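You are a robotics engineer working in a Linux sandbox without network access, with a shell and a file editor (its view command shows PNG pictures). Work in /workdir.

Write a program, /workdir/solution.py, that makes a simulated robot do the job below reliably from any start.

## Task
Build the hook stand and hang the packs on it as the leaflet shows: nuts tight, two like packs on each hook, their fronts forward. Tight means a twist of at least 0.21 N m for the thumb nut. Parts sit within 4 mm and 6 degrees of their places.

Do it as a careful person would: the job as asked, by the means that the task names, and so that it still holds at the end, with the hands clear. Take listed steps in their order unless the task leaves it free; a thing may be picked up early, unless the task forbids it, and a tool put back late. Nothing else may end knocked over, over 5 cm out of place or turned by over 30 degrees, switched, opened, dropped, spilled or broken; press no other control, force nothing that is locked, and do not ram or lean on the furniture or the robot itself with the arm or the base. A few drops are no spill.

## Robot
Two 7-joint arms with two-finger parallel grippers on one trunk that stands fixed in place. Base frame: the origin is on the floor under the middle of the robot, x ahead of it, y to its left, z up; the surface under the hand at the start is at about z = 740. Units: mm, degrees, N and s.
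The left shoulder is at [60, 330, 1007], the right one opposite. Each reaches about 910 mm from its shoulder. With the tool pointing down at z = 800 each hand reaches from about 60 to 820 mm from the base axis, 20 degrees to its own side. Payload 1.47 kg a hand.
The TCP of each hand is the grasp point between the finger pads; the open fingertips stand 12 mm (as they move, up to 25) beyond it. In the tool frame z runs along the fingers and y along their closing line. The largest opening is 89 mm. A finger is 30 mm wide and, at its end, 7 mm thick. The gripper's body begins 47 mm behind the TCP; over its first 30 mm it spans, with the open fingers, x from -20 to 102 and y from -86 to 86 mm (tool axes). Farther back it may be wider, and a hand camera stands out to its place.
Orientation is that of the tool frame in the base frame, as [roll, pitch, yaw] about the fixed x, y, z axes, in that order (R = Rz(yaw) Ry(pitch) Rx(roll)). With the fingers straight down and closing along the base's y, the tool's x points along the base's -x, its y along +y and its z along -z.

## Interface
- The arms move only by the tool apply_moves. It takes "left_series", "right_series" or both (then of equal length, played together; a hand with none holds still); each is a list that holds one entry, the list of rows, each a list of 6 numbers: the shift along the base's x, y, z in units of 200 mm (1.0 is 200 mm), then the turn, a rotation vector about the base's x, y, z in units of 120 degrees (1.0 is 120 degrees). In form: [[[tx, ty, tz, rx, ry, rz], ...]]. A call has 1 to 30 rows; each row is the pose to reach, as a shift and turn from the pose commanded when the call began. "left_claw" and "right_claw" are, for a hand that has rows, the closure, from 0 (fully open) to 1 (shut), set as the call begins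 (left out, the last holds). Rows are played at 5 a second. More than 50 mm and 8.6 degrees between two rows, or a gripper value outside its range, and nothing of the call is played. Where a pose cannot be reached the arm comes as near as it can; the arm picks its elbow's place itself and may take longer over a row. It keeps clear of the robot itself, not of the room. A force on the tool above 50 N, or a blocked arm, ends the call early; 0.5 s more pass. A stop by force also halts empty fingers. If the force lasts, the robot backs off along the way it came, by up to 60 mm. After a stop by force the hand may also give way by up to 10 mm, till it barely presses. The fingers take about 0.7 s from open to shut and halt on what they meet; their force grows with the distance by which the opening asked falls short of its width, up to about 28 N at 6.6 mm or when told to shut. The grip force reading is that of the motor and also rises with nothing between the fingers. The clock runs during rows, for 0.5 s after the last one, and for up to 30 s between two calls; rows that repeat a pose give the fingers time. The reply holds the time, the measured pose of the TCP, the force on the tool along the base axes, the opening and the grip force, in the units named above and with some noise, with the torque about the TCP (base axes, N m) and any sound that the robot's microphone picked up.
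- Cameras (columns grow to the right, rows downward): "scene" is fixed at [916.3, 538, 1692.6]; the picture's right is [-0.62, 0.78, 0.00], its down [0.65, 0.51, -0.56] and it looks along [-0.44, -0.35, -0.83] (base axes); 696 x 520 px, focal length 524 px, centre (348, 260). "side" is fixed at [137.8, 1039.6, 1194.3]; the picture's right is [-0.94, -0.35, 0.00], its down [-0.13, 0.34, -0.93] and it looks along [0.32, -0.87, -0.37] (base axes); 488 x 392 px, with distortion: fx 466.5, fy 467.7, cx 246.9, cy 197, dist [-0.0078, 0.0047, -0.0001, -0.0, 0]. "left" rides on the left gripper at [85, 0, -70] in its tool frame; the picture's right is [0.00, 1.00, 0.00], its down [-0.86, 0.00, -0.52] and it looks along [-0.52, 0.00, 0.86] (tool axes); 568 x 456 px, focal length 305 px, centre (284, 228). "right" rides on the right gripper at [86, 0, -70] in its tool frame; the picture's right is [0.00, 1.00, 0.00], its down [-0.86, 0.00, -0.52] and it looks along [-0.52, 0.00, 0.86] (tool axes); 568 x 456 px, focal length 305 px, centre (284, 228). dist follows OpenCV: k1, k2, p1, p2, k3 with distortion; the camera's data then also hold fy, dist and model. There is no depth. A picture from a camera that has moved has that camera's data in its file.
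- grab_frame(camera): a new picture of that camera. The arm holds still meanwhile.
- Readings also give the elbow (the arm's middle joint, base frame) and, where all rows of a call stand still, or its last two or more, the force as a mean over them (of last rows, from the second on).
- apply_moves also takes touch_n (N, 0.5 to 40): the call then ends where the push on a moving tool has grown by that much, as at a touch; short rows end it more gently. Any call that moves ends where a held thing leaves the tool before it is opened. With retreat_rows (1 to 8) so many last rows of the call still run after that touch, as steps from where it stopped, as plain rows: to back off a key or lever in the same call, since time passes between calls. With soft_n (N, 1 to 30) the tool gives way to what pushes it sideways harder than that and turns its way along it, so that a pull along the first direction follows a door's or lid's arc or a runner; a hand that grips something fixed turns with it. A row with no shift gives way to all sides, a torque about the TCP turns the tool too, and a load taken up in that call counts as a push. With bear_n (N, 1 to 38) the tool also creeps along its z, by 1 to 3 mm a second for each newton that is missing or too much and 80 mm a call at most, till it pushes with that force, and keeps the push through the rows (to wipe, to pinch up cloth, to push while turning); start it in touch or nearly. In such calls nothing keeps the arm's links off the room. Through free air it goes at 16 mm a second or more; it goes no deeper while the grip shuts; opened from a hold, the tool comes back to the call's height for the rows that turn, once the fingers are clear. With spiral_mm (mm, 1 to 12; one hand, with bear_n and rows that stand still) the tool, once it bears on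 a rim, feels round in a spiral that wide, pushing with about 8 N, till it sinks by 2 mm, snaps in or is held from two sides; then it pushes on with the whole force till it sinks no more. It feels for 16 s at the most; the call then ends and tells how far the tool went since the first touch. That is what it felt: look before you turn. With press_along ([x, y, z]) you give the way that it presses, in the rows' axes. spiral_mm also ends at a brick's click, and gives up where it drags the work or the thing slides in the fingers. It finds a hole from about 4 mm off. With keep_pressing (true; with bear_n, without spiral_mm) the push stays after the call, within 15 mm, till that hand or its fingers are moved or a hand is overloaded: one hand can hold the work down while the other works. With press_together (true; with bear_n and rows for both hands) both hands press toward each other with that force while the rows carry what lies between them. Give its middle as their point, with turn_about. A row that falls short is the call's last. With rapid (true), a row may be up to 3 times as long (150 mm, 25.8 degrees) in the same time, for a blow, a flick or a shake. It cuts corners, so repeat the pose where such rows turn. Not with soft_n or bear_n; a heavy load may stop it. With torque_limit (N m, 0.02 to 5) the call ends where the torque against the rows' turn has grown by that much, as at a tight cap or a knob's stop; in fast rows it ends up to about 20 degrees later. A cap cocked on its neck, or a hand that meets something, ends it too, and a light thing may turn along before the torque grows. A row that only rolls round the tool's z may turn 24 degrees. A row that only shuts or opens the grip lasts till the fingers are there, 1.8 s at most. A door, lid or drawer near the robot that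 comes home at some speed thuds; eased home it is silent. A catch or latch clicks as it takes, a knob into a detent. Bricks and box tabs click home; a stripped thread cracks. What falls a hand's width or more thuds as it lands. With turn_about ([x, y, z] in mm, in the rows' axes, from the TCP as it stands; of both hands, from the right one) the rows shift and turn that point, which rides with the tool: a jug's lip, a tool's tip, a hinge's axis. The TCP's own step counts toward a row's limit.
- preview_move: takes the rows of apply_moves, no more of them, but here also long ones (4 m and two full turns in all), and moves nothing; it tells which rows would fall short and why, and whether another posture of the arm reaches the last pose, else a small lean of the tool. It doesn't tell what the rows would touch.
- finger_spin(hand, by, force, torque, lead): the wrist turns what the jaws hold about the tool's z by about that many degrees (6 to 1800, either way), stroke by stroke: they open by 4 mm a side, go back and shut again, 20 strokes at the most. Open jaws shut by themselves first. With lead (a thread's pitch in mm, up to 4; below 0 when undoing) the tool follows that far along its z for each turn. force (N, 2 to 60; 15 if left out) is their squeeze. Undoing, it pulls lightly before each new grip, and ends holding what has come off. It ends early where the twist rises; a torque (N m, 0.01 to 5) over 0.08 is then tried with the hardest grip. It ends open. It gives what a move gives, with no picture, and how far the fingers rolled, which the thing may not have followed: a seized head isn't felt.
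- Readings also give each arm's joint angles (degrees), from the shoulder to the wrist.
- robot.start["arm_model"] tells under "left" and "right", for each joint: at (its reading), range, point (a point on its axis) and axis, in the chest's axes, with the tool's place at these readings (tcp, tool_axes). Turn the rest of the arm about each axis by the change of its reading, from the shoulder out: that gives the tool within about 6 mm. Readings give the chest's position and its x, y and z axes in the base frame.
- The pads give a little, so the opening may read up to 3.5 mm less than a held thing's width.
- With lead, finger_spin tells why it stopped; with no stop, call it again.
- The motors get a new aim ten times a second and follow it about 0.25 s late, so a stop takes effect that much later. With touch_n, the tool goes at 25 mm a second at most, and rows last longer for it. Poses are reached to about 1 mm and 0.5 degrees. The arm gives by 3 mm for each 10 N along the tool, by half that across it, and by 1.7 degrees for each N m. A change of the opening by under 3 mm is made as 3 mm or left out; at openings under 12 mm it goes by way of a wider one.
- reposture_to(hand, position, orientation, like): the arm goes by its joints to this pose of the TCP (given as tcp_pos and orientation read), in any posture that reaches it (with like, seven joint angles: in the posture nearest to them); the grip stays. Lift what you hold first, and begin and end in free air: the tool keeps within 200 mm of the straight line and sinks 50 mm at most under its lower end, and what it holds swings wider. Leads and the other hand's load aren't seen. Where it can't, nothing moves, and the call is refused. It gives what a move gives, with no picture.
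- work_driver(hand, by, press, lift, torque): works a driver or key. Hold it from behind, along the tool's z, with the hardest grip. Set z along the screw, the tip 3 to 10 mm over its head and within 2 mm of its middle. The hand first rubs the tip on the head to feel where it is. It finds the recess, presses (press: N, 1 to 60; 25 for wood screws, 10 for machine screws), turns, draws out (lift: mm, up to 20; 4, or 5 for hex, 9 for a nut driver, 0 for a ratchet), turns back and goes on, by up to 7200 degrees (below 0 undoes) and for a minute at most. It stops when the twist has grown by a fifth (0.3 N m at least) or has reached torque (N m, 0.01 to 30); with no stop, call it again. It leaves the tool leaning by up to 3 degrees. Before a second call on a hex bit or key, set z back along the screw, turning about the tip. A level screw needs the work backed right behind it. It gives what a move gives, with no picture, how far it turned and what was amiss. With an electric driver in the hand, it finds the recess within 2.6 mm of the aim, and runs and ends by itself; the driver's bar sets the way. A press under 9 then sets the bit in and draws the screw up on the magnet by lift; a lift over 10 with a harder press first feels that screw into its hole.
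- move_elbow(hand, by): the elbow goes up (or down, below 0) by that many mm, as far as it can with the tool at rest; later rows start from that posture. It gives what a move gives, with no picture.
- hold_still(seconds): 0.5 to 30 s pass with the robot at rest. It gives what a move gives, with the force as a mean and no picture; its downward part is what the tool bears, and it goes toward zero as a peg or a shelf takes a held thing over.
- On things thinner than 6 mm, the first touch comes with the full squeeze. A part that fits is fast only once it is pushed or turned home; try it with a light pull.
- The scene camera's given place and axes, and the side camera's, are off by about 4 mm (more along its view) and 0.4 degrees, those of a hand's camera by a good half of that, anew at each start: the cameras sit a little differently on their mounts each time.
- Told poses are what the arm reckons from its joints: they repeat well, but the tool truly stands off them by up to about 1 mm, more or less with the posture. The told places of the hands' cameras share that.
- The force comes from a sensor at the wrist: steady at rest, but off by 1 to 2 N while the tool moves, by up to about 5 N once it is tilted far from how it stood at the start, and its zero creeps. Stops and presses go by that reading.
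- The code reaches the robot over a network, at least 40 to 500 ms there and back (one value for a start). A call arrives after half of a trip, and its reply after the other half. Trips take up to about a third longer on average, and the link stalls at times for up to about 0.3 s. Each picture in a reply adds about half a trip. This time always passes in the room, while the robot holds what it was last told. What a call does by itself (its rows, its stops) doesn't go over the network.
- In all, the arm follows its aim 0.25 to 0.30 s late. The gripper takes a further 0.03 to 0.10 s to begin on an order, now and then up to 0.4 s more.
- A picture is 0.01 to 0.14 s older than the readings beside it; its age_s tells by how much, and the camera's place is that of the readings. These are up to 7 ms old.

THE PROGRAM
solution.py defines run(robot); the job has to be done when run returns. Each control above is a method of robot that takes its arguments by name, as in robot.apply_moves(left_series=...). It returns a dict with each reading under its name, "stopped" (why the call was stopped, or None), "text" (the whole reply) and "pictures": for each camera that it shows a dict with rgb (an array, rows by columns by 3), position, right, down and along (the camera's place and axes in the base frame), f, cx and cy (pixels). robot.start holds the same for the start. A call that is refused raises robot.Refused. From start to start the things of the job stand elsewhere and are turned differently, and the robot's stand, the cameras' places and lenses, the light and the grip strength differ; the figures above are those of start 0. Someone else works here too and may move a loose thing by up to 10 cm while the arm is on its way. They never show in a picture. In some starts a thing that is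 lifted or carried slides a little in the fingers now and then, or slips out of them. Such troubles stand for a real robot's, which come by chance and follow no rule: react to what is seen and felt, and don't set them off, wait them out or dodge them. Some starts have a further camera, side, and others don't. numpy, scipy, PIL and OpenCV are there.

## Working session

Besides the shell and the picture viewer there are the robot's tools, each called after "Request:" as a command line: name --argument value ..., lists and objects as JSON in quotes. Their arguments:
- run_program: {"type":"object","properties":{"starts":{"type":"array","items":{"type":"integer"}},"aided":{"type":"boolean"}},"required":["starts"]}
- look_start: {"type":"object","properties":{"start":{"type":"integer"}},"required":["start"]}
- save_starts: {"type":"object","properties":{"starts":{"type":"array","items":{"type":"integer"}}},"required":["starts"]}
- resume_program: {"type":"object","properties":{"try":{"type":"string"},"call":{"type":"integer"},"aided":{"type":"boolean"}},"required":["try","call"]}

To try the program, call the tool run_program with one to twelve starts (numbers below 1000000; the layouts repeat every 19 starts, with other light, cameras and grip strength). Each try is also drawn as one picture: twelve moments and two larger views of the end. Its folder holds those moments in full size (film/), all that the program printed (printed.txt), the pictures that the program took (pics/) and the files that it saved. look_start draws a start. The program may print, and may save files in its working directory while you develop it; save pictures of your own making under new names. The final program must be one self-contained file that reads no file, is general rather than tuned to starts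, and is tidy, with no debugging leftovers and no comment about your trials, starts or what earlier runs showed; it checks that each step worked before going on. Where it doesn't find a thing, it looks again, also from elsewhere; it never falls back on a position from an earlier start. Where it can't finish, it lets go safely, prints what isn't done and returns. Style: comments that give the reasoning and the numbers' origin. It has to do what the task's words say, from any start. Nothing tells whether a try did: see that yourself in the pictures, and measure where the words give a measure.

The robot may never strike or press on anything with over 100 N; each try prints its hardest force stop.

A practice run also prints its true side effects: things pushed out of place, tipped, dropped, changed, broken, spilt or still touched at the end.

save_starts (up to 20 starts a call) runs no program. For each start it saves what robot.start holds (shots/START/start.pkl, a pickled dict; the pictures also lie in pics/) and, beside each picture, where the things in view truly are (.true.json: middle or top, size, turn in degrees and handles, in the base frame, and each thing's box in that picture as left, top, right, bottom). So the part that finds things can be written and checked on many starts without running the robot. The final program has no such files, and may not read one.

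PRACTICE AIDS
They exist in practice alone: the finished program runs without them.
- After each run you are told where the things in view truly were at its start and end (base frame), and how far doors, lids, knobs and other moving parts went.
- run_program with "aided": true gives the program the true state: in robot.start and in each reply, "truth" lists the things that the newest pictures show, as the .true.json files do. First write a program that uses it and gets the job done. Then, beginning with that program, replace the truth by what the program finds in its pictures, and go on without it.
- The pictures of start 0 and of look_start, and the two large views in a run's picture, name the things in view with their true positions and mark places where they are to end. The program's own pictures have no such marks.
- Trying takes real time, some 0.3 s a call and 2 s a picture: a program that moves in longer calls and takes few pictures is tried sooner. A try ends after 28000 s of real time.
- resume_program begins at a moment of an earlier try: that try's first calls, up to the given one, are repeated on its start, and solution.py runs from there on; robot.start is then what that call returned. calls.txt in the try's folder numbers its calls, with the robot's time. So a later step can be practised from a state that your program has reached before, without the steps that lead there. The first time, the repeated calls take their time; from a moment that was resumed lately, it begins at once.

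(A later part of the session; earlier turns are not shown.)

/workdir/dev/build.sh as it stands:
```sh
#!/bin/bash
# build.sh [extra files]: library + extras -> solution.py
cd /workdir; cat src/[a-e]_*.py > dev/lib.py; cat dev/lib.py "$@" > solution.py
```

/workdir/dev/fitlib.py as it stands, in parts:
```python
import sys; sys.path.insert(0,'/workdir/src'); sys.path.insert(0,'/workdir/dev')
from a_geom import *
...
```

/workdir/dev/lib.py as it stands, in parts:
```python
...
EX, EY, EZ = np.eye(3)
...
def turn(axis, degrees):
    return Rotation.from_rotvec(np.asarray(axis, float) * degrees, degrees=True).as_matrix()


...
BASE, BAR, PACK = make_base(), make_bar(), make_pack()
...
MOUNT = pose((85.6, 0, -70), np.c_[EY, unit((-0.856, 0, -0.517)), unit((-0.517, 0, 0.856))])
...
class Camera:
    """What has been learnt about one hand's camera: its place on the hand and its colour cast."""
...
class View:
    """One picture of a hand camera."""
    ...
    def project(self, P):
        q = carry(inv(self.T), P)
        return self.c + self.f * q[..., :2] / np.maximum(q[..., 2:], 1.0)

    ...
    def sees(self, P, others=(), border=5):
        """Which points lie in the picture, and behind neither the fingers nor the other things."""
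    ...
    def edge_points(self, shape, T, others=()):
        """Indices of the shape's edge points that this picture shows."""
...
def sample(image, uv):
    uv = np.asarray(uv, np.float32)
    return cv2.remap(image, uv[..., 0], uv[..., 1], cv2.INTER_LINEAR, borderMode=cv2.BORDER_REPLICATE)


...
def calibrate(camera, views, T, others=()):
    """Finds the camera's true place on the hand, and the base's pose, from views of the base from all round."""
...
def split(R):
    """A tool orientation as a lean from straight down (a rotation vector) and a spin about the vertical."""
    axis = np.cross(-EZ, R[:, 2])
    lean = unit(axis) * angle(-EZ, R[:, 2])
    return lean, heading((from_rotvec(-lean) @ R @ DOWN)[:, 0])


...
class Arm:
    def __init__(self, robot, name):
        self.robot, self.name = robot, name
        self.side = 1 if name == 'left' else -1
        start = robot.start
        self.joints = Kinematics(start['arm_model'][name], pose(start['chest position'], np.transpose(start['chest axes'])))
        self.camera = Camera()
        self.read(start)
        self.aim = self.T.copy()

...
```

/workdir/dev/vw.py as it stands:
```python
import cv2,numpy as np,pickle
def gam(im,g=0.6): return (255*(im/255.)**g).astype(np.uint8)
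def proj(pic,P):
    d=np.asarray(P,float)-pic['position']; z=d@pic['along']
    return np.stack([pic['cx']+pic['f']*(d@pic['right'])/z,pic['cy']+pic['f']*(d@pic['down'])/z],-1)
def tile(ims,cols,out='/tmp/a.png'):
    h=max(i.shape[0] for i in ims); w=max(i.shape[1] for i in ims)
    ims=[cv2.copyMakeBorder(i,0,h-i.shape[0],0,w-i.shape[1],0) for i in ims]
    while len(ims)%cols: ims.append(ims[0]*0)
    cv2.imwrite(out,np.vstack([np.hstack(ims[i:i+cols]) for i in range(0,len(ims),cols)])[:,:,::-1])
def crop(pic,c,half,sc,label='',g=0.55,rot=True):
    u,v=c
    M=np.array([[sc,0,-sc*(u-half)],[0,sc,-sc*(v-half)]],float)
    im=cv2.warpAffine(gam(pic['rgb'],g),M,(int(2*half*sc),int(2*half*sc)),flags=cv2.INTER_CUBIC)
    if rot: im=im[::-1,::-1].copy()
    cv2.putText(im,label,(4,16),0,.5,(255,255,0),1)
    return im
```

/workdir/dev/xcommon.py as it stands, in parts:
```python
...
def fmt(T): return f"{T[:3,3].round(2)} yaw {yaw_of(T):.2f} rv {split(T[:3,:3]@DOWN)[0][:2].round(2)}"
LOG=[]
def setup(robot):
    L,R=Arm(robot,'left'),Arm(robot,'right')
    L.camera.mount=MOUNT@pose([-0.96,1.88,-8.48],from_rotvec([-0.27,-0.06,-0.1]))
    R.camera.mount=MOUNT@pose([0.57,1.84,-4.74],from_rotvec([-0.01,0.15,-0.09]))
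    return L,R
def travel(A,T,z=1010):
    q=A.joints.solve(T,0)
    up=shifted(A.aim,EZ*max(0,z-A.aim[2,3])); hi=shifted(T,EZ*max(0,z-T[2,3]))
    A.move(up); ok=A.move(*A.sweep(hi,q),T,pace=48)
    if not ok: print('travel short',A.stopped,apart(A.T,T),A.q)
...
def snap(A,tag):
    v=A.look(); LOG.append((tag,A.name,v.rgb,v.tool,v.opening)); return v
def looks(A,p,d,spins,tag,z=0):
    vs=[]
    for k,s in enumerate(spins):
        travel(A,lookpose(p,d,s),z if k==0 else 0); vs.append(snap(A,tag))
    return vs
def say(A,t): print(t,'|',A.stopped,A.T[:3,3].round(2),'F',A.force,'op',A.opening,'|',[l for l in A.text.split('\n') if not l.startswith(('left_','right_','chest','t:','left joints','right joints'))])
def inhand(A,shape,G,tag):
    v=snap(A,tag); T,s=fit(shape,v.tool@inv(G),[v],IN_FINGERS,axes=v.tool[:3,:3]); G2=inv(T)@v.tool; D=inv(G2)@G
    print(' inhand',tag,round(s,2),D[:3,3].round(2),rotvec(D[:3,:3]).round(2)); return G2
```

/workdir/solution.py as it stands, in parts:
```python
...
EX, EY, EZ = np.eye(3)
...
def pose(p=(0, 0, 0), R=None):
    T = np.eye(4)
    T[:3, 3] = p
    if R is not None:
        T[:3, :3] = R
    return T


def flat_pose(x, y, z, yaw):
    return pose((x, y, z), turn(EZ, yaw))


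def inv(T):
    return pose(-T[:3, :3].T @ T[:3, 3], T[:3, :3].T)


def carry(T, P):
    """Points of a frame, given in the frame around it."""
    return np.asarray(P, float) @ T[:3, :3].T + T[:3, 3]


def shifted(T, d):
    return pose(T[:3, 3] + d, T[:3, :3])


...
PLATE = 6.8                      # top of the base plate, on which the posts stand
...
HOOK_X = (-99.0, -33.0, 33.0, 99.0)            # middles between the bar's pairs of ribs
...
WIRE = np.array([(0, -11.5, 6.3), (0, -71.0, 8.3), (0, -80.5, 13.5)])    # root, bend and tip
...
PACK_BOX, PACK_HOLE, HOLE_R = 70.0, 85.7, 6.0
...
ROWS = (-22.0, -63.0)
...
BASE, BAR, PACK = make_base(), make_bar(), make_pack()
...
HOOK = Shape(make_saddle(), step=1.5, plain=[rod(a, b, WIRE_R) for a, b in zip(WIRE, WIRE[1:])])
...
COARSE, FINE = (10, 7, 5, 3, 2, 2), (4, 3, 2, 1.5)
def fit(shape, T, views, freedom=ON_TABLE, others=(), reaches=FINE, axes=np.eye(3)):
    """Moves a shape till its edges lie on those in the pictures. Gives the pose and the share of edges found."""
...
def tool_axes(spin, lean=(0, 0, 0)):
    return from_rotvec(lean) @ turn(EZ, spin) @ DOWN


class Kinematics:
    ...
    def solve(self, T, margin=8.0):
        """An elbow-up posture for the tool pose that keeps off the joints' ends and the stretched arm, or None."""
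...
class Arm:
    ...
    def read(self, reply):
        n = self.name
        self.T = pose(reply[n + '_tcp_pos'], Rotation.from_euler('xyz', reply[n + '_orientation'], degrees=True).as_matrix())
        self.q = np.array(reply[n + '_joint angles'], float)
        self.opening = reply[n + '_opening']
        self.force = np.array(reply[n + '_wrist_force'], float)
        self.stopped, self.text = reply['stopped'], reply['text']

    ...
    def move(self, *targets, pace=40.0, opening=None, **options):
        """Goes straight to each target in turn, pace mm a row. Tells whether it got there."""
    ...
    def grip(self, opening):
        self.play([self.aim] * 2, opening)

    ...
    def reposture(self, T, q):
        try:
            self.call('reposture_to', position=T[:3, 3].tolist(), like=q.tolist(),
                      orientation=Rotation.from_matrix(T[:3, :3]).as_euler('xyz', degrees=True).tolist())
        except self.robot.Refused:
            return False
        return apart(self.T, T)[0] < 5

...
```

View /tmp/a.png

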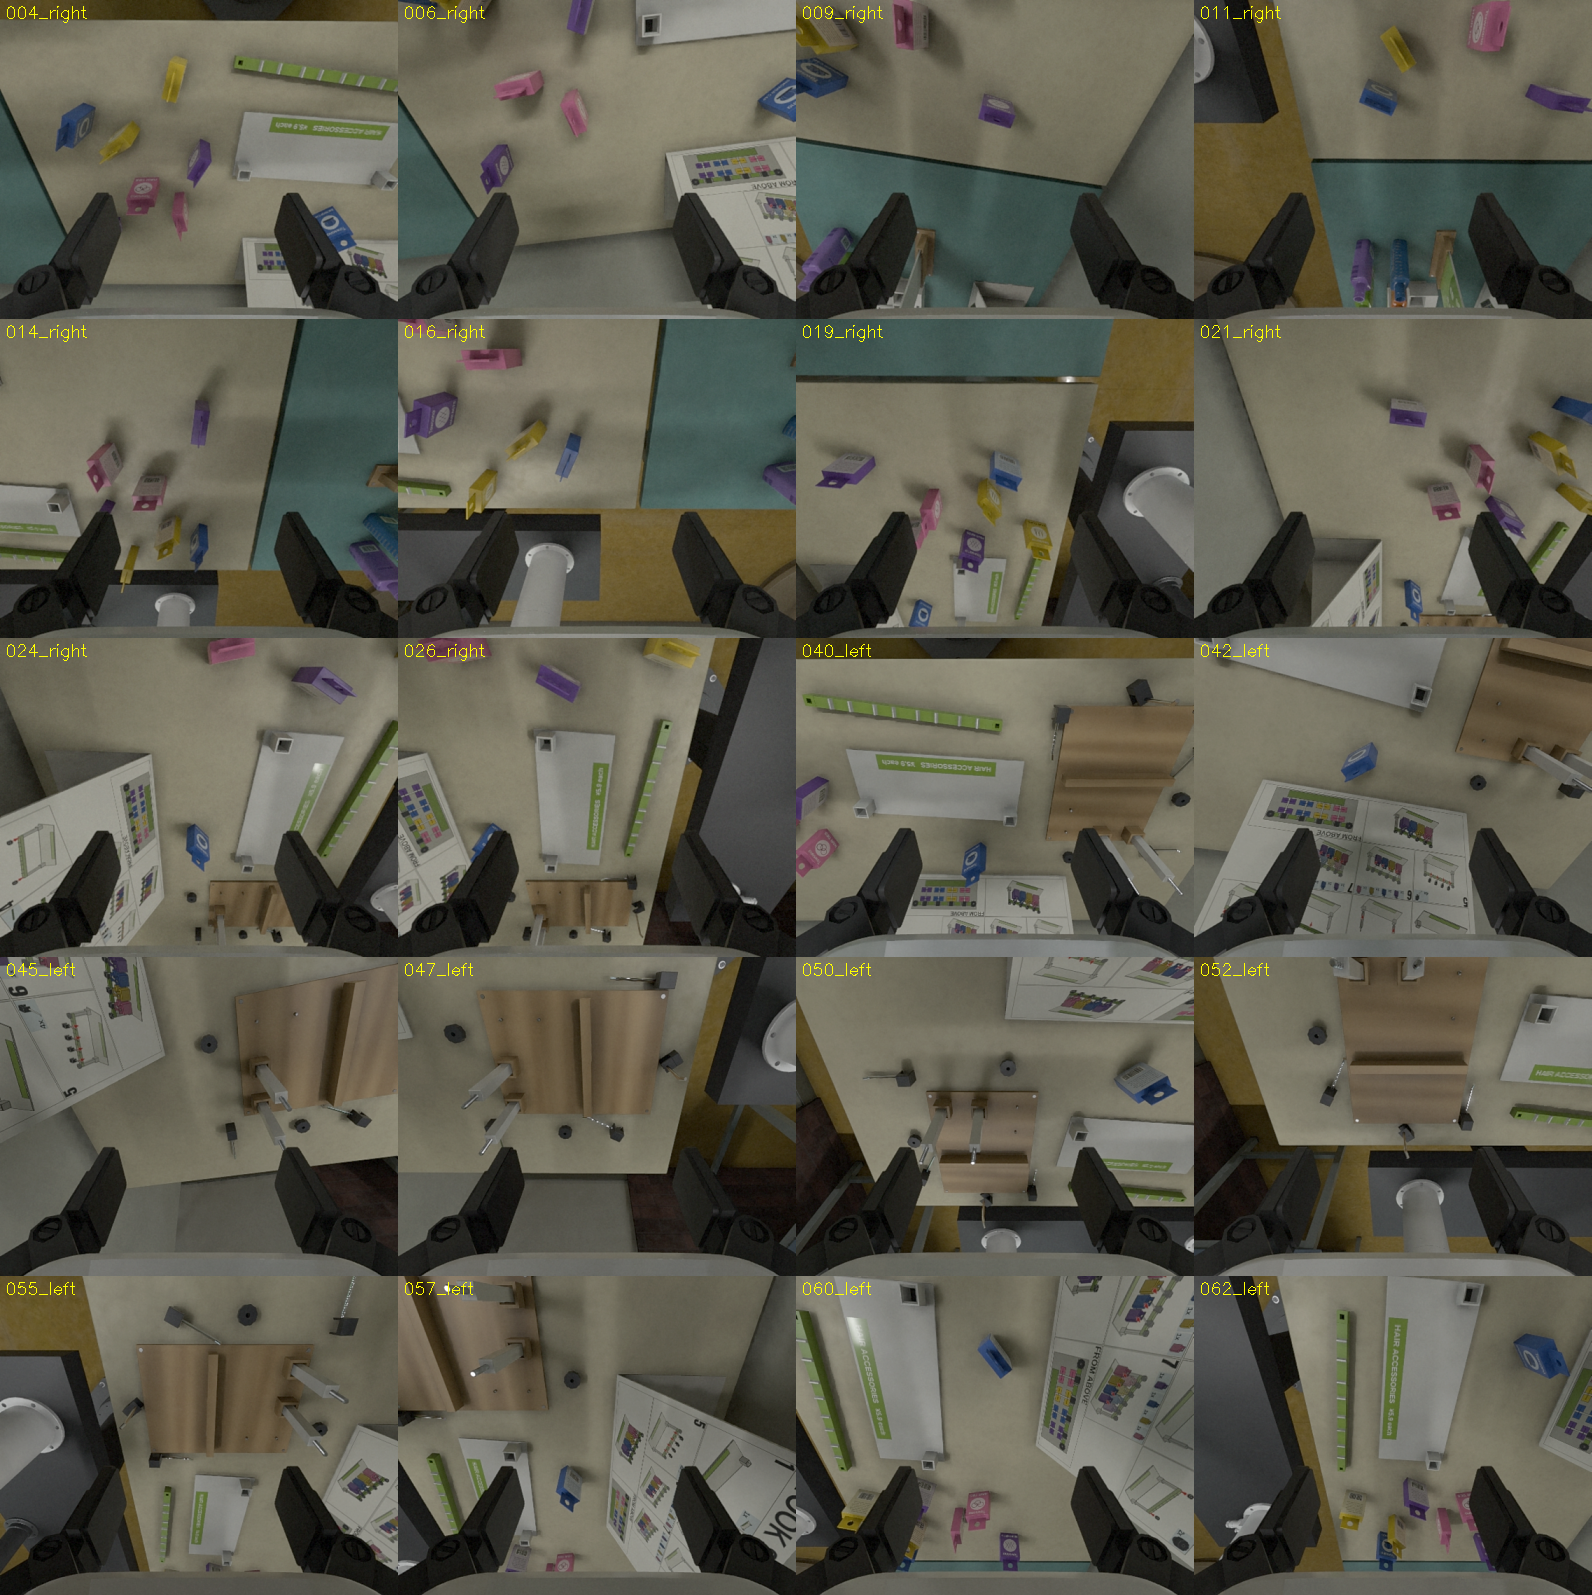

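```bash
cd /workdir && tail -5 runs/007_start0/calls.txt && grep -E "bar on|base \[|nut on" runs/007_start0/printed.txt | cut -c1-200; cat > dev/x3.py <<'E'
def run(robot):
    L,R=setup(robot)
    B=flat_pose(447.7,38,740,-94.24); Q=B@pose((0,45,PLATE+127.5))
    vs=looks(L,Q[:3,3],260,(90,170),'baron')
    Q,s=fit(BAR,Q,vs,(3,3,2,.01,1,2)); print('bar on',fmt(inv(B)@Q),s)
    for k,(x,y,yaw) in enumerate(((393,506,62),(615,546,-179),(341,254,88))):
        H=flat_pose(x,y,740,yaw)@pose((0,36,0))
        vs=looks(L,H[:3,3]+EZ*15,200,(60,150),'hook',1010)
        H,s=fit(HOOK,H,vs,reaches=COARSE); print('hook',fmt(H),s)
        S=Q@pose((HOOK_X[k],0,0.7))
        best=None
        for sp in (0,180):
            G=pose((0,0,37),tool_axes(sp)); qa,qb=L.joints.solve(H@G),L.joints.solve(S@G)
            if qa is not None and qb is not None:
                c=max(abs(qa[6]),abs(qb[6]))
                if best is None or c<best[0]: best=(c,G)
        G=best[1]
        travel(L,shifted(H@G,EZ*70),0); L.grip(40); L.move(H@G,pace=25); say(L,'down'); L.grip(0); say(L,'grip')
        L.move(shifted(L.aim,EZ*60),pace=15); say(L,'lift')
        travel(L,shifted(S@G,EZ*60),1000); G2=inhand(L,HOOK,G,'hookheld')
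        L.move(shifted(S@G,EZ*28),pace=20); say(L,'above'); snap(L,'hookabove'); L.move(shifted(S@G,EZ*-3),pace=4,touch_n=8); say(L,'in'); print(' depth',(L.T@inv(G))[2,3]-S[2,3])
        if k!=1:
            L.move(shifted(L.aim,EZ*-8),pace=2,touch_n=15); say(L,'push'); print(' depth',(L.T@inv(G))[2,3]-S[2,3])
        if k==2:
            L.move(shifted(L.aim,EZ*8),pace=2); say(L,'pull'); L.move(shifted(L.aim,EZ*-10),pace=2,touch_n=15); say(L,'push')
        L.grip(36); L.move(shifted(L.aim,EZ*70)); L.grip(89)
        vs=looks(L,carry(S,(0,-30,10)),180,(90,180),'hookon')
        H,s=fit(HOOK,S,vs,(3,3,3,3,3,5)); print('hook on',fmt(inv(Q)@H),s)
    T=pose((300,560,1080),tool_axes(100)); travel(L,T)
    T=pose((450,-300,1050),tool_axes(-100)); print(R.reposture(T,R.joints.solve(T)))
    vs=looks(R,Q[:3,3],260,(-90,-170),'baron')
    Q,s=fit(BAR,Q,vs,(3,3,2,.01,1,2)); print('bar on',fmt(inv(B)@Q),s)
    for (x,y,yaw),k,row in (((525,-310,-88),0,0),((408,-336,-56),1,0),((380,-403,156),2,0),((579,-237,-169),0,1),((305,-235,-17),1,1)):
        S=Q@pose((HOOK_X[k],0,0.7))
        vs=looks(R,carry(S,(0,-30,10)),180,(-90,-180),'hookon',1010)
        H,s=fit(HOOK,S,vs,(3,3,3,3,3,5)); print('hook on',fmt(inv(Q)@H),s); H=S
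        P=flat_pose(x,y,740,yaw)
        vs=looks(R,P[:3,3]+EZ*60,220,(-100,-190),'pack',1030)
        P,s=fit(PACK,P,vs,reaches=COARSE); print('pack',fmt(P),s)
        best=None
        for sp in (90,270):
            G=pose((0,-5,81),tool_axes(sp)); qa,qb=R.joints.solve(P@G),R.joints.solve(H@pose((0,-60,-80))@G)
            if qa is not None and qb is not None:
                c=max(abs(qa[6]),abs(qb[6]))
                if best is None or c<best[0]: best=(c,G)
        G=best[1]
        travel(R,shifted(P@G,EZ*80),0); R.grip(70); R.move(P@G,pace=25); say(R,'down'); R.grip(45); say(R,'grip')
        R.move(shifted(R.aim,EZ*60),pace=15); say(R,'lift')
        def at(y,z): return H@pose((0,y,z-PACK_HOLE))@G
        travel(R,at(-105,13.5),1040); G=inhand(R,PACK,G,'packheld')
        R.move(at(-86,15),pace=10); snap(R,'attip')
        yy=ROWS[row]; zz=np.interp(yy,WIRE[::-1,1],WIRE[::-1,2])
        R.move(at(-80.5,13.5),at(-71,8.3),at(yy,zz),pace=4,touch_n=5); say(R,'thread'); G2=inhand(R,PACK,G,'threaded')
        R.move(at(yy,zz-3.5),pace=2); say(R,'lower'); snap(R,'lowered')
        R.grip(58); say(R,'open'); snap(R,'released'); R.move(shifted(R.aim,EZ*70),pace=15); R.grip(89)
        vs=looks(R,carry(S,(0,-50,0)),180,(-90,-20),'hung')
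        E=H@pose((0,yy,zz-3.5-PACK_HOLE)); P,s=fit(PACK,E,vs,(3,3,3,3,3,5)); print('pack on',fmt(inv(E)@P),s)
    travel(R,pose((330,-520,1050),tool_axes(-100)))
    pickle.dump(LOG,open('log.pkl','wb'))
E
dev/build.sh dev/xcommon.py dev/x3.py && python3 -c "import ast;ast.parse(open('solution.py').read())"
```

```text
126 385.5 s grab_frame
127 386.6 s apply_moves
128 390.1 s apply_moves
129 390.2 s grab_frame
130 391.4 s apply_moves
base [447.66  37.94 740.  ] yaw -94.20 rv [-0. -0.] 0.86520064
base [447.65  37.89 740.  ] yaw -94.27 rv [-0.  0.] 0.8592124
bar on [ -0.41  46.08 134.94] yaw 0.18 rv [1.63 0.02] 0.8656508
nut on [ 0.01 -0.57  0.02] yaw 0.00 rv [ 0. -0.] 0.5833162
base [448.03  37.81 740.  ] yaw -94.24 rv [-0.  0.] 0.8598512
```

Request:
resume_program --try "007_start0" --call 130 --aided true

```text
start 0: the program ran to its end; ended at 858 s after 292 calls; force stops 0; side effects: none; picture: runs/010_start0/film.png
truly, at the start (base frame, mm): hook stand base middle [447.0, 38.0, 759.0], turned -94.0 degrees; square post middle [555.0, 450.0, 827.0], turned -90.0 degrees; square post middle [555.0, 380.0, 827.0], turned -90.0 degrees; crossbar middle [303.0, 8.0, 752.0], turned 83.0 degrees; saddle hook middle [393.0, 506.0, 756.0], turned 62.0 degrees; hair tie pack middle [525.0, -310.0, 789.0], turned -88.0 degrees; hair tie pack middle [579.0, -237.0, 789.0], turned -169.0 degrees; saddle hook middle [275.0, 373.0, 787.0], turned 128.0 degrees; hair clip pack middle [408.0, -336.0, 789.0], turned -56.0 degrees; hair clip pack middle [305.0, -235.0, 789.0], turned -17.0 degrees; saddle hook middle [615.0, 546.0, 756.0], turned -179.0 degrees; shower cap pack middle [380.0, -403.0, 789.0], turned 156.0 degrees; shower cap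 pack middle [618.0, 102.0, 789.0], turned -51.0 degrees; saddle hook middle [341.0, 254.0, 756.0], turned 88.0 degrees; hair net pack middle [657.0, -403.0, 789.0], turned 173.0 degrees; hair net pack middle [448.0, -199.0, 789.0], turned -28.0 degrees
truly, at the end (base frame, mm): hook stand base middle [447.0, 38.0, 759.0], turned -94.0 degrees; square post middle [503.0, 180.0, 826.0], turned -97.0 degrees; square post middle [481.0, -111.0, 826.0], turned -94.0 degrees; crossbar middle [492.0, 35.0, 887.0], turned 86.0 degrees; saddle hook middle [462.0, 135.0, 890.0], turned -94.0 degrees; hair tie pack middle [527.0, -307.0, 789.0], turned -88.0 degrees; hair tie pack middle [438.0, 138.0, 841.0], turned -95.0 degrees; saddle hook middle [275.0, 373.0, 787.0], turned 128.0 degrees; hair clip pack middle [473.0, 69.0, 796.0], turned -94.0 degrees; hair clip pack middle [433.0, 72.0, 796.0], turned -94.0 degrees; saddle hook middle [595.0, 478.0, 756.0], turned -168.0 degrees; shower cap pack middle [469.0, 3.0, 842.0], turned -94.0 degrees; shower cap pack middle [618.0, 102.0, 789.0], turned -51.0 degrees; saddle hook middle [453.0, 4.0, 890.0], turned -94.0 degrees; hair net pack middle [657.0, -403.0, 789.0], turned 173.0 degrees; hair net pack middle [448.0, -199.0, 789.0], turned -28.0 degrees
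ckheld 0.72 [-0.71  0.08  0.79] [ 0.03  0.01 -0.01]
thread | None [468.4  70.  879.1] F [ 0.  -0.1  0. ] op 50.7 | []
 inhand threaded 0.53 [-0.58  0.03  0.64] [ 0.01  0.22 -0.  ]
lower | None [468.2  70.1 875.5] F [ 0.2 -0.5  0. ] op 50.7 | []
open | None [468.2  70.1 875.7] F [ 0.3 -0.2  0.1] op 58.1 | []
pack on [-0.34  2.    0.98] yaw 2.10 rv [1.96 0.29] 0.25444973
hook on [33.97  0.76  0.9 ] yaw -0.91 rv [ 0.71 -0.18] 0.8042611
pack [ 380.34 -403.27  740.  ] yaw 156.34 rv [-0.  0.] 0.79491436
down | None [ 383.  -398.5  820.6] F [ 0.1 -0.2  0.3] op 69.8 | []
grip | None [ 382.9 -398.5  820.8] F [ 0.1 -0.2  0.4] op 50.7 | []
lift | None [ 382.3 -398.8  880.5] F [0.4 0.  0. ] op 50.7 | []
 inhand packheld 0.64 [-0.71  0.08  0.2 ] [ 0.03 -0.42 -0.  ]
thread | None [463.3   4.7 878.4] F [ 0.   0.  -0.2] op 50.7 | []
 inhand threaded 0.6 [-1.04  0.04  1.  ] [ 0.01  1.   -0.  ]
lower | None [463.5   3.8 875.3] F [0.2 0.  0.2] op 50.7 | []
open | None [463.5   3.8 875.4] F [0.  0.  0.4] op 58.1 | []
pack on [ 0.35  3.36 -0.36] yaw 0.87 rv [ 1.38 -0.04] 0.692551
hook on [-97.85   0.63   0.9 ] yaw -0.60 rv [0.69 0.09] 0.7785976
pack [ 579.85 -237.44  740.  ] yaw -169.63 rv [-0. -0.] 0.7267549
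down | None [ 578.7 -232.3  820.6] F [ 0.6 -0.2  0.7] op 69.8 | []
grip | None [ 578.9 -232.3  820.8] F [ 0.6 -0.2  0.8] op 50.7 | []
lift | None [ 579.3 -232.6  880.7] F [0.2 0.  0.1] op 50.7 | []
 inhand packheld 0.7 [-1.26  0.05  0.3 ] [ 0.03 -0.32 -0.  ]
thread | None [433.2 138.8 880.4] F [ 0.3 -0.1  0.5] op 50.7 | []
 inhand threaded 0.43 [-0.03  0.05 -0.08] [ 0.02 -0.22 -0.  ]
lower | None [432.9 138.8 876.3] F [0.  0.  0.1] op 50.7 | []
open | None [433.  138.9 876.5] F [ 0.1 -0.2  0.4] op 58.1 | []
pack on [ 1.42  3.45 -2.96] yaw 0.24 rv [ 1.54 -1.04] 0.82981455
hook on [-33.04   0.34  -0.15] yaw 0.10 rv [-0.38 -0.17] 0.18925616
pack [ 305.09 -235.3   740.  ] yaw -17.27 rv [-0.  0.] 0.7400326
down | None [ 303.6 -240.5  820.6] F [-0.1 -0.1  0.4] op 69.8 | []
grip | None [ 303.7 -240.5  820.9] F [0.  0.1 0.9] op 50.7 | []
lift | None [ 303.8 -240.3  880.7] F [-0.1 -0.2 -0.1] op 50.7 | []
 inhand packheld 0.72 [-0.6   0.08  0.6 ] [ 0.03  0.03 -0.  ]
thread | None [428.3  73.  880.7] F [ 0.1 -0.3  0.2] op 50.7 | []
 inhand threaded 0.64 [-0.45  0.08 -0.1 ] [ 0.   -1.39 -0.  ]
lower | None [428.   72.9 877. ] F [ 0.2 -0.2  0. ] op 50.7 | []
open | None [428.   72.9 877.2] F [ 0.3 -0.1  0.3] op 58.1 | []
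pack on [-0.54  2.76  0.89] yaw -0.06 rv [1.82 0.8 ] 0.28815114
```

```bash
cd /workdir && head -62 runs/010_start0/printed.txt | cut -c1-170
```

```text
bar on [ -0.44  44.78 134.99] yaw 0.35 rv [-0.33 -0.03] 0.8373137
hook [361.4  522.63 740.  ] yaw 62.57 rv [ 0. -0.] 0.89900625
down | None [362.2 522.6 776.9] F [0.3 0.1 0.4] op 40.2 | []
grip | None [362.  522.5 777. ] F [0.4 0.  0.6] op 22.6 | []
lift | None [362.2 522.7 837.3] F [ 0.1 -0.1 -0.4] op 22.6 | []
 inhand hookheld 0.78 [-0.36 -0.01  0.25] [-0.    0.83 -0.  ]
above | None [499.5 133.7 940.4] F [ 0.1 -0.1  0. ] op 22.6 | []
in | None [500.4 133.3 913. ] F [-0.7  0.8  5.5] op 22.6 | []
 depth 0.34567632459243214
push | None [501.6 133.  912.9] F [-3.5  1.8 17.9] op 22.6 | []
 depth 0.2456763245924094
hook on [-98.2    0.47   0.75] yaw 0.01 rv [ 0.56 -0.16] 0.8288295
hook [615.5  510.71 740.  ] yaw -178.95 rv [ 0. -0.] 0.8671562
down | None [615.  510.2 777.4] F [0.4 0.2 0. ] op 40.6 | []
grip | None [615.  510.1 777.5] F [0.4 0.  0.1] op 23.0 | []
lift | None [615.4 510.6 837.7] F [ 0.4 -0.1 -0.4] op 22.6 | []
travel short stopped in row 4 (left hand): the held thing left the tool; the commanded pose is now the measured one (np.float64(323.5826209102323), np.float64(60.21550039
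 inhand hookheld 0.08 [ 0.02 -0.    0.  ] [ 0.    0.01 -0.  ]
above | None [495.   68.5 941.4] F [ 0.4 -0.1 -0.2] op 0.0 | []
in | stopped in row 8 (left hand): the force on the tool changed by as much as was asked; the commanded pose now lies on the row's line, as far along as the tool got [494
 depth 10.719254972976614
hook on [-32.79   0.41  -0.35] yaw -0.18 rv [-0.45 -0.  ] 0.29750842
hook [304.92 255.14 740.  ] yaw 87.60 rv [ 0. -0.] 0.7751057
down | None [304.5 255.3 776.8] F [0.  0.  0.2] op 40.2 | []
grip | None [304.4 255.3 776.9] F [-0.1  0.   0.3] op 22.6 | []
lift | None [305.2 255.3 837. ] F [ 0.4 -0.4  0. ] op 22.6 | []
 inhand hookheld 0.8 [-0.39  0.01  0.15] [-0.    0.41  0.  ]
above | None [490.4   2.4 940.9] F [ 0.4 -0.3  0.2] op 22.6 | []
in | None [491.2   2.3 912.5] F [-0.5  0.4  5.1] op 22.6 | []
 depth -0.208124396662015
push | None [492.7   2.  912.6] F [-2.6  3.1 16.6] op 22.6 | []
 depth -0.10795533446605532
pull | None [491.1   1.9 912.5] F [0.  0.4 4.9] op 22.6 | []
push | None [493.2   1.6 912.5] F [-2.4  2.7 19. ] op 22.6 | []
hook on [33.83  0.05  0.46] yaw -0.73 rv [ 0.8  -0.25] 0.80695283
True
bar on [ -0.51  44.26 135.55] yaw 0.09 rv [-0.51 -0.04] 0.715125
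hook on [-97.93   0.46   0.81] yaw -0.43 rv [ 0.6  -0.01] 0.814848
pack [ 525.19 -309.9   740.  ] yaw -88.98 rv [-0. -0.] 0.81371224
down | None [ 520.2 -309.7  820.6] F [-0.1 -0.2  0.4] op 69.8 | []
grip | None [ 520.2 -309.7  820.9] F [-0.2 -0.2  0.7] op 50.7 | []
lift | stopped in row 5 (right hand): the held thing left the tool; the commanded pose is now the measured one [ 520.5 -309.4  881.3] F [-0.5 -0.2  0. ] op 44.5 | ['stopp
 inhand packheld 0.09 [-0.14 -0.    0.08] [-0.    0.09 -0.  ]
thread | None [472.6 135.8 878.3] F [-0.3 -0.6  0. ] op 44.5 | []
 inhand threaded 0.15 [-1.7  -0.02  0.14] [-0.01  1.6   0.  ]
lower | None [472.5 135.6 874.7] F [-0.1 -0.5  0.2] op 44.5 | []
open | None [472.4 135.7 874.8] F [-0.1 -0.5  0.1] op 57.7 | []
pack on [-1.02 -0.85 -0.71] yaw -0.53 rv [-0.53 -0.45] 0.07112956
hook on [-33.     0.15  -0.18] yaw -0.03 rv [-0.47  0.31] 0.21797194
pack [ 408.09 -335.77  740.  ] yaw -55.72 rv [ 0. -0.] 0.6514028
down | None [ 404.  -338.5  821. ] F [-0.1 -0.1  0.5] op 70.6 | []
grip | None [ 403.9 -338.5  821.3] F [-0.1 -0.2  0.4] op 50.7 | []
lift | None [ 403.7 -339.   880.7] F [-0.1 -0.3  0.1] op 50.7 | []
 inhand packheld 0.72 [-0.71  0.08  0.79] [ 0.03  0.01 -0.01]
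thread | None [468.4  70.  879.1] F [ 0.  -0.1  0. ] op 50.7 | []
 inhand threaded 0.53 [-0.58  0.03  0.64] [ 0.01  0.22 -0.  ]
lower | None [468.2  70.1 875.5] F [ 0.2 -0.5  0. ] op 50.7 | []
open | None [468.2  70.1 875.7] F [ 0.3 -0.2  0.1] op 58.1 | []
pack on [-0.34  2.    0.98] yaw 2.10 rv [1.96 0.29] 0.25444973
hook on [33.97  0.76  0.9 ] yaw -0.91 rv [ 0.71 -0.18] 0.8042611
pack [ 380.34 -403.27  740.  ] yaw 156.34 rv [-0.  0.] 0.79491436
down | None [ 383.  -398.5  820.6] F [ 0.1 -0.2  0.3] op 69.8 | []
```

View /workdir/runs/010_start0/film.png

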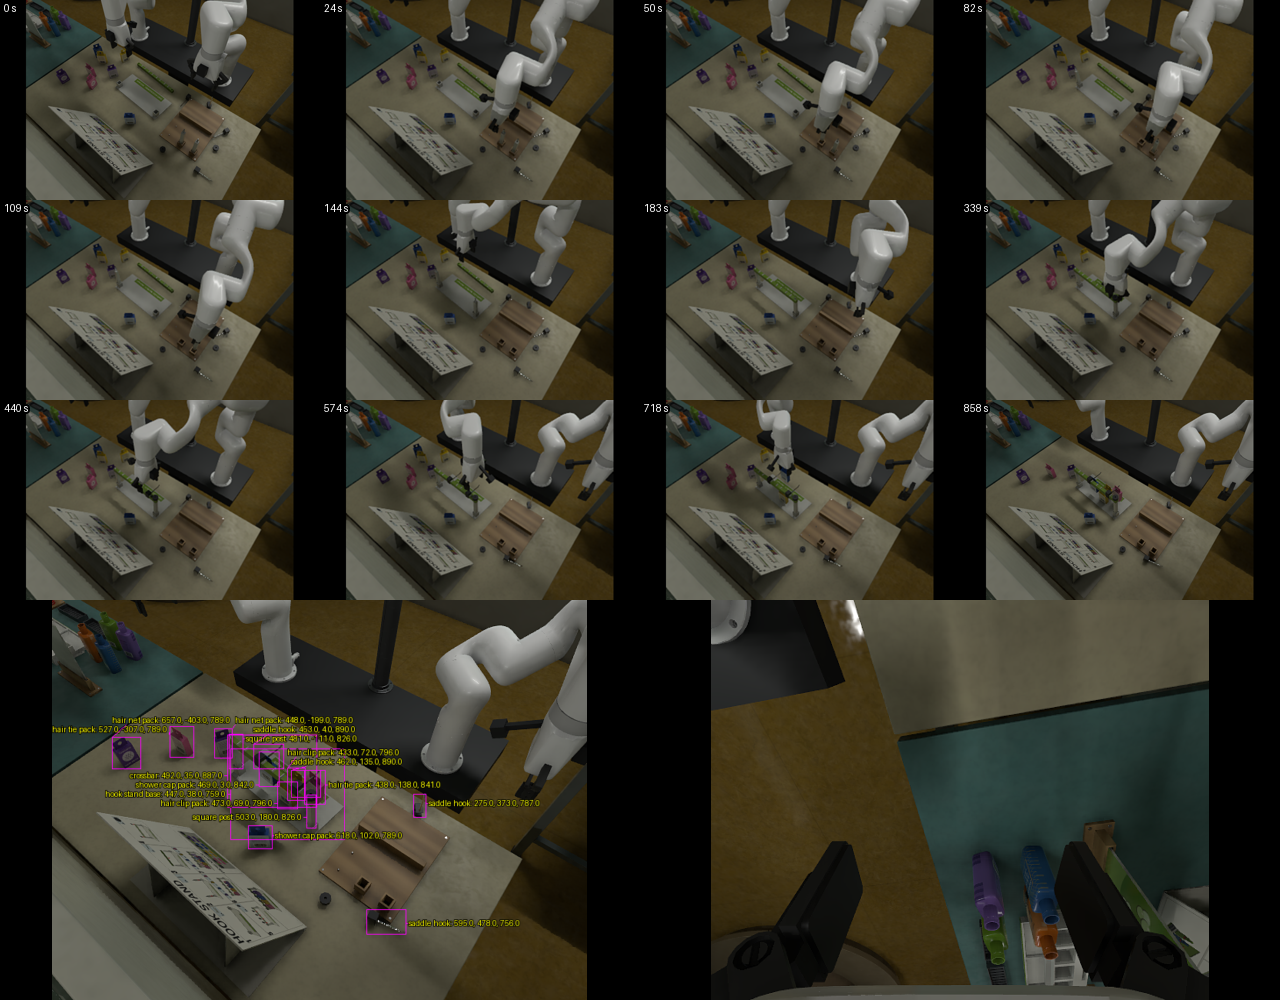

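```bash
cd /workdir
cat > dev/data.py <<'E'
import sys,pickle,glob,os
sys.path.insert(0,'/workdir/dev')
from lib import *
import lib
from vw import gam,tile
RUNS={int(f.split('start')[1].split('/')[0]):f for f in glob.glob('/workdir/runs/00[89]_start*/survey.pkl')}
def load(s,tags=('survey',)):
    d=pickle.load(open(RUNS[s],'rb')); cams={'left':Camera(),'right':Camera()}
    vs=[]
    for l in d['log']:
        v=View(cams[l['hand']],l['pic'],l['tcp'],l['opening']); v.tag=l['tag']; v.name=l['hand']; vs.append(v)
    return d,cams,vs
def truthT(t):
    h=t['size'][2]
    T=flat_pose(t['centre'][0],t['centre'][1],t['foot_top_z'][0],t['yaw'])
    return T@pose((0,36,0)) if 'saddle' in t['name'] else T
def calib(d,cams,vs):
    B=truthT([t for t in d['truth'] if 'base' in t['name']][0])
    out={}
    for n in cams:
        out[n]=calibrate(cams[n],[v for v in vs if v.name==n and v.tag!='odd' and len(v.edge_points(BASE,B))>80],B)
    return out
def ortho(vs,z,x0=150,x1=1150,y0=-850,y1=750,step=2.):
    X,Y=np.meshgrid(np.arange(x1,x0,-step),np.arange(y1,y0,-step),indexing='ij'); P=np.stack([X,Y,np.full_like(X,z)],-1)
    st=[]
    for v in vs:
        uv=v.project(P); im=sample(v.rgb,uv).astype(np.float32)
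        ok=((uv>3)&(uv<v.size-3)).all(-1)&((uv[...,1]<265)|((abs(uv[...,0]-284)<105)&(uv[...,1]<430)))
        im[~ok]=np.nan; st.append(im)
    import warnings; warnings.simplefilter('ignore')
    return np.nan_to_num(np.nanmedian(st,0)).astype(np.uint8)
E
dev/build.sh; cat > /tmp/t.py <<'E'
import sys; sys.path.insert(0,'/workdir/dev')
from data import *
ims=[]
for s in (0,1,4,9,12,13,17,18):
    d,c,vs=load(s); r=calib(d,c,vs)
    print(s,[(n,round(r[n][1],2),(inv(MOUNT)@c[n].mount)[:3,3].round(1)) for n in c])
    im=gam(ortho([v for v in vs if v.tag=='survey'],742,step=2.2),.7); cv2.putText(im,str(s),(5,20),0,.7,(255,255,0),2); ims.append(im)
tile(ims,2)
print(np.array(d['start']['arm_model']['left']['range']).T)
E
python3 /tmp/t.py
```

```text
0 [('left', np.float32(0.85), array([-1.3,  2. , -8.9])), ('right', np.float32(0.84), array([-0.1,  1.3, -4. ]))]
1 [('left', np.float32(0.82), array([-1.1,  0.2, -7.1])), ('right', np.float32(0.83), array([-1.9,  0. , -2.7]))]
4 [('left', np.float32(0.88), array([ 1.1,  0.6, -0.5])), ('right', np.float32(0.86), array([ 1.2,  0. , -0.2]))]
9 [('left', np.float32(0.82), array([ 1.6, -0. ,  1.3])), ('right', np.float32(0.85), array([-1.3,  0.9, -1. ]))]
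12 [('left', np.float32(0.8), array([-1.8, -1.4,  3.6])), ('right', np.float32(0.84), array([-0.9,  0.3,  2.6]))]
13 [('left', np.float32(0.83), array([-3.2,  1.4, -0.6])), ('right', np.float32(0.86), array([-0.4, -1.9, -6.7]))]
17 [('left', np.float32(0.84), array([ 0.1, -0.2, -0.7])), ('right', np.float32(0.77), array([-1.3, -1.5, -2.3]))]
18 [('left', np.float32(0.85), array([1.2, 2.6, 0.6])), ('right', np.float32(0.8), array([-0.9,  2.8, -0.4]))]
[[-175. -116. -175.   -3. -175.  -95. -175.]
 [ 175.  118.  175.  181.  175.  178.  175.]]
```

View /tmp/a.png

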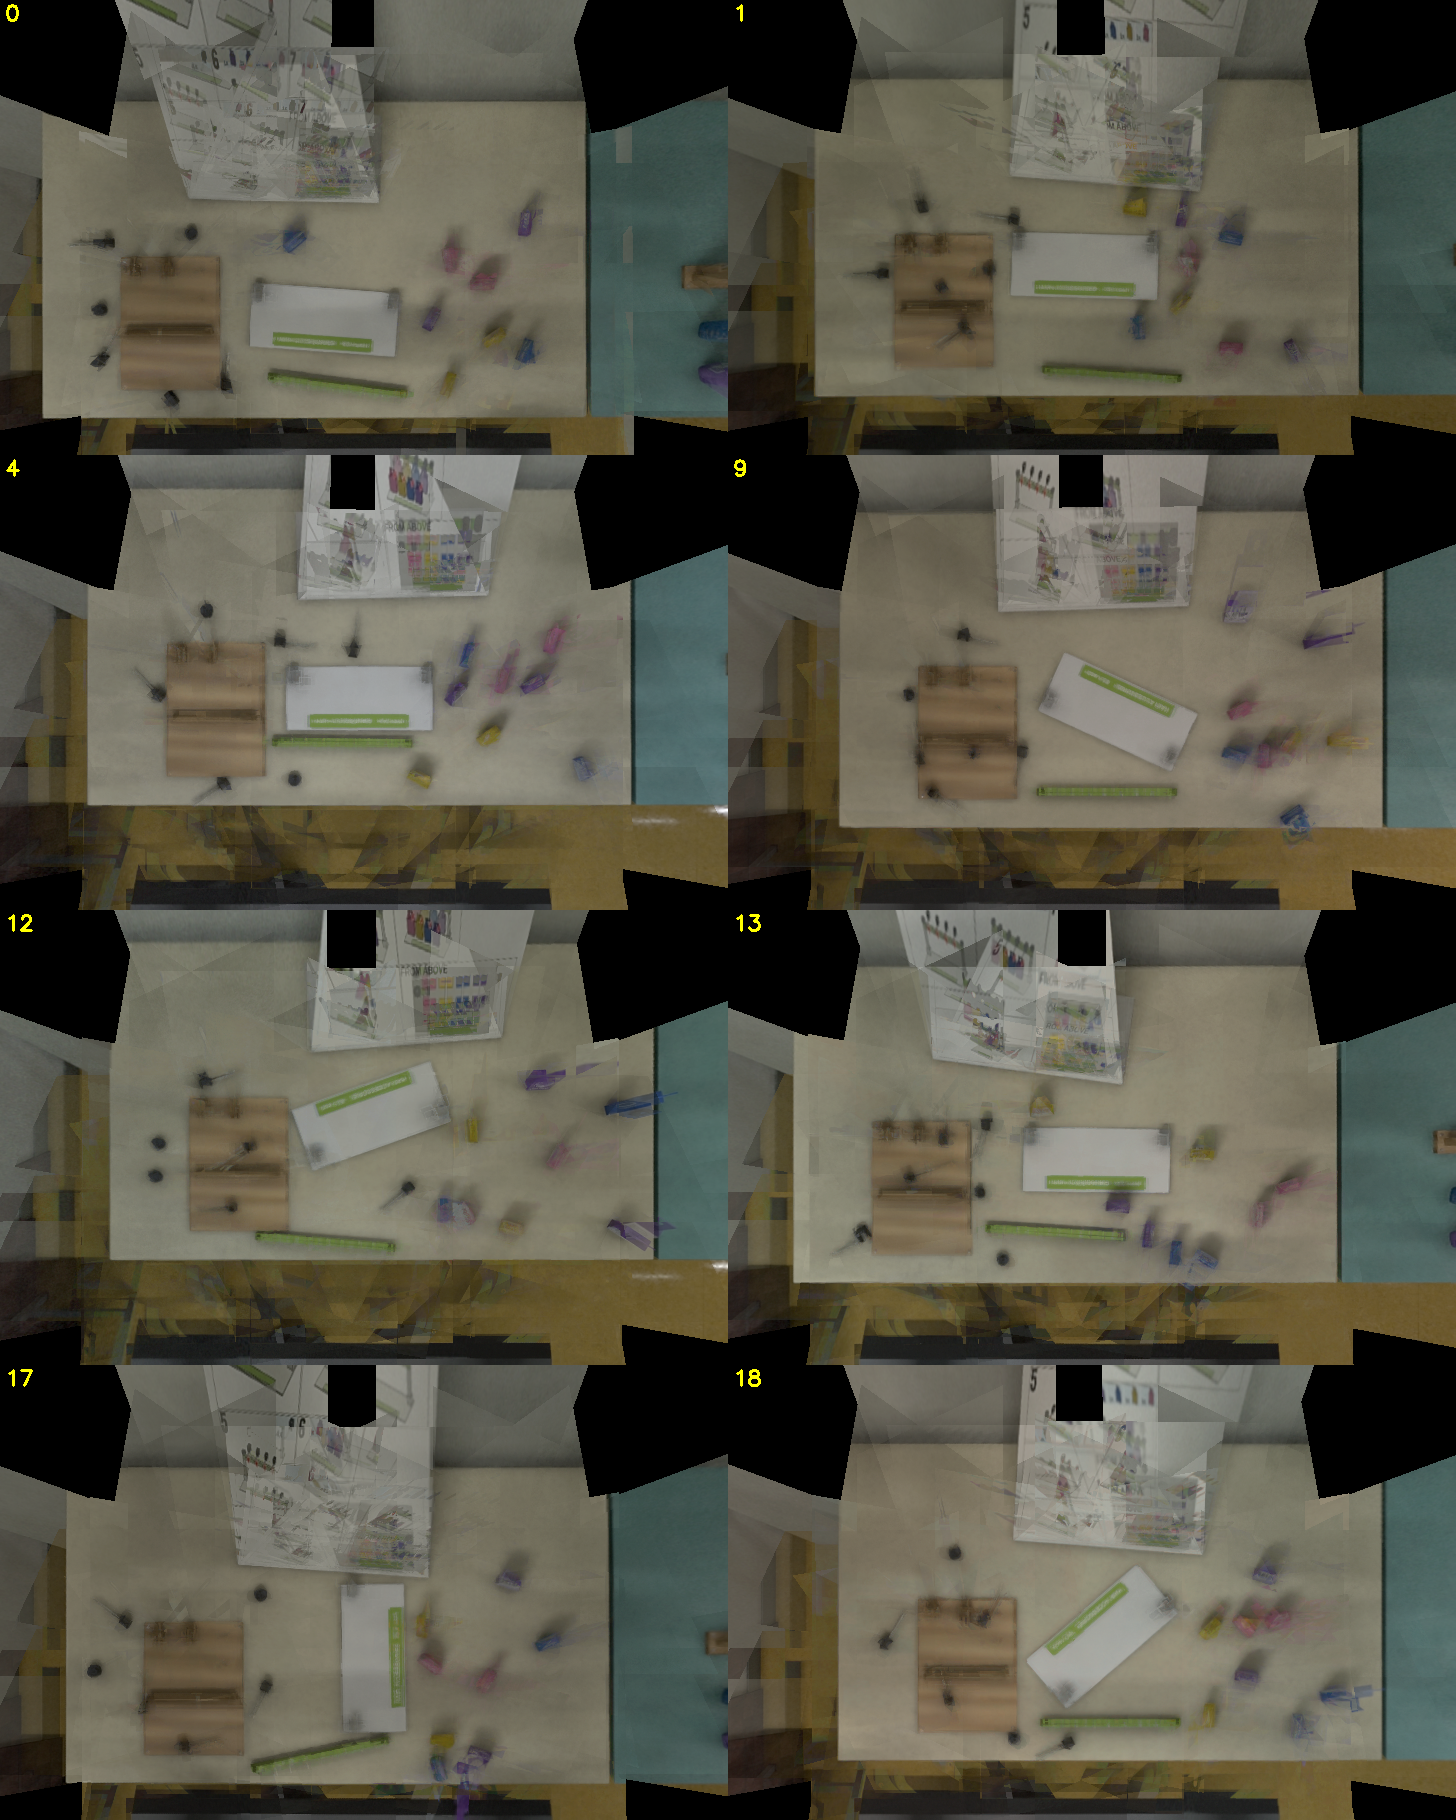

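```bash
cd /workdir && cat > /tmp/t.py <<'E'
import sys; sys.path.insert(0,'/workdir/dev')
from data import *
from scipy.optimize import minimize
d,c,vs=load(0); calib(d,c,vs)
def plane(p): return flat_pose(p[0],85,740,p[1])@pose(R=turn(EX,p[2]))
def rect(v,T,U,V):
    P=carry(T,np.stack([U,V,0*U],-1)); uv=v.project(P)
    ok=v.sees(P.reshape(-1,3)).reshape(U.shape)
    return sample(v.rgb,uv).astype(np.float32),ok
U,V=np.meshgrid(np.arange(-190,190,2.),np.arange(20,260,2.))
T=plane((705,-91,50)); use=[v for v in vs if rect(v,T,U,V)[1].mean()>.3]; print(len(use))
def cost(p,sg):
    T=plane(p); st=[];ok=[]
    for v in use:
        im,o=rect(v,T,U,V); g=np.log(im.mean(2)+5); g=cv2.GaussianBlur(g,(0,0),sg)-cv2.GaussianBlur(g,(0,0),sg*4); st.append(g*o); ok.append(o)
    st=np.array(st); return -((st.sum(0)**2-(st**2).sum(0)).sum())/(st**2).sum()
best=min(((cost((x,-91,a),2),x,a) for x in range(680,730,8) for a in range(35,70,5))); print(best)
p=(best[1],-91,best[2])
for sg in (2,.7): p=minimize(cost,p,args=(sg,),method='Nelder-Mead',options=dict(initial_simplex=np.array(p)+np.vstack([np.zeros(3),np.diag([4,1.5,3.])]),xatol=.05,maxfev=90)).x; print(p,cost(p,sg))
T=plane(p); U,V=np.meshgrid(np.arange(-260,260,.5),np.arange(420,-30,-.5))
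st=[]
for v in use:
    im,o=rect(v,T,U,V); im[~o]=np.nan; st.append(im)
im=gam(np.nan_to_num(np.nanmedian(st,0)),.6)
for u in range(-250,251,50): cv2.putText(im,str(u),((u+260)*2-12,895),0,.4,(255,255,0),1); cv2.line(im,((u+260)*2,870),((u+260)*2,882),(255,255,0))
for w in range(0,401,50): cv2.putText(im,str(w),(14,(420-w)*2+4),0,.4,(255,255,0),1); cv2.line(im,(0,(420-w)*2),(12,(420-w)*2),(255,255,0))
tile([im],1)
E
python3 /tmp/t.py 2>&1 | grep -v -i warn
```

```text
  im=gam(np.nan_to_num(np.nanmedian(st,0)),.6)
7
(np.float32(-3.3587518), 704, 60)
[704.13808725 -90.85842803  60.18680179] -3.3663065
[703.55106273 -91.0274237   59.92208455] -3.4259162
```

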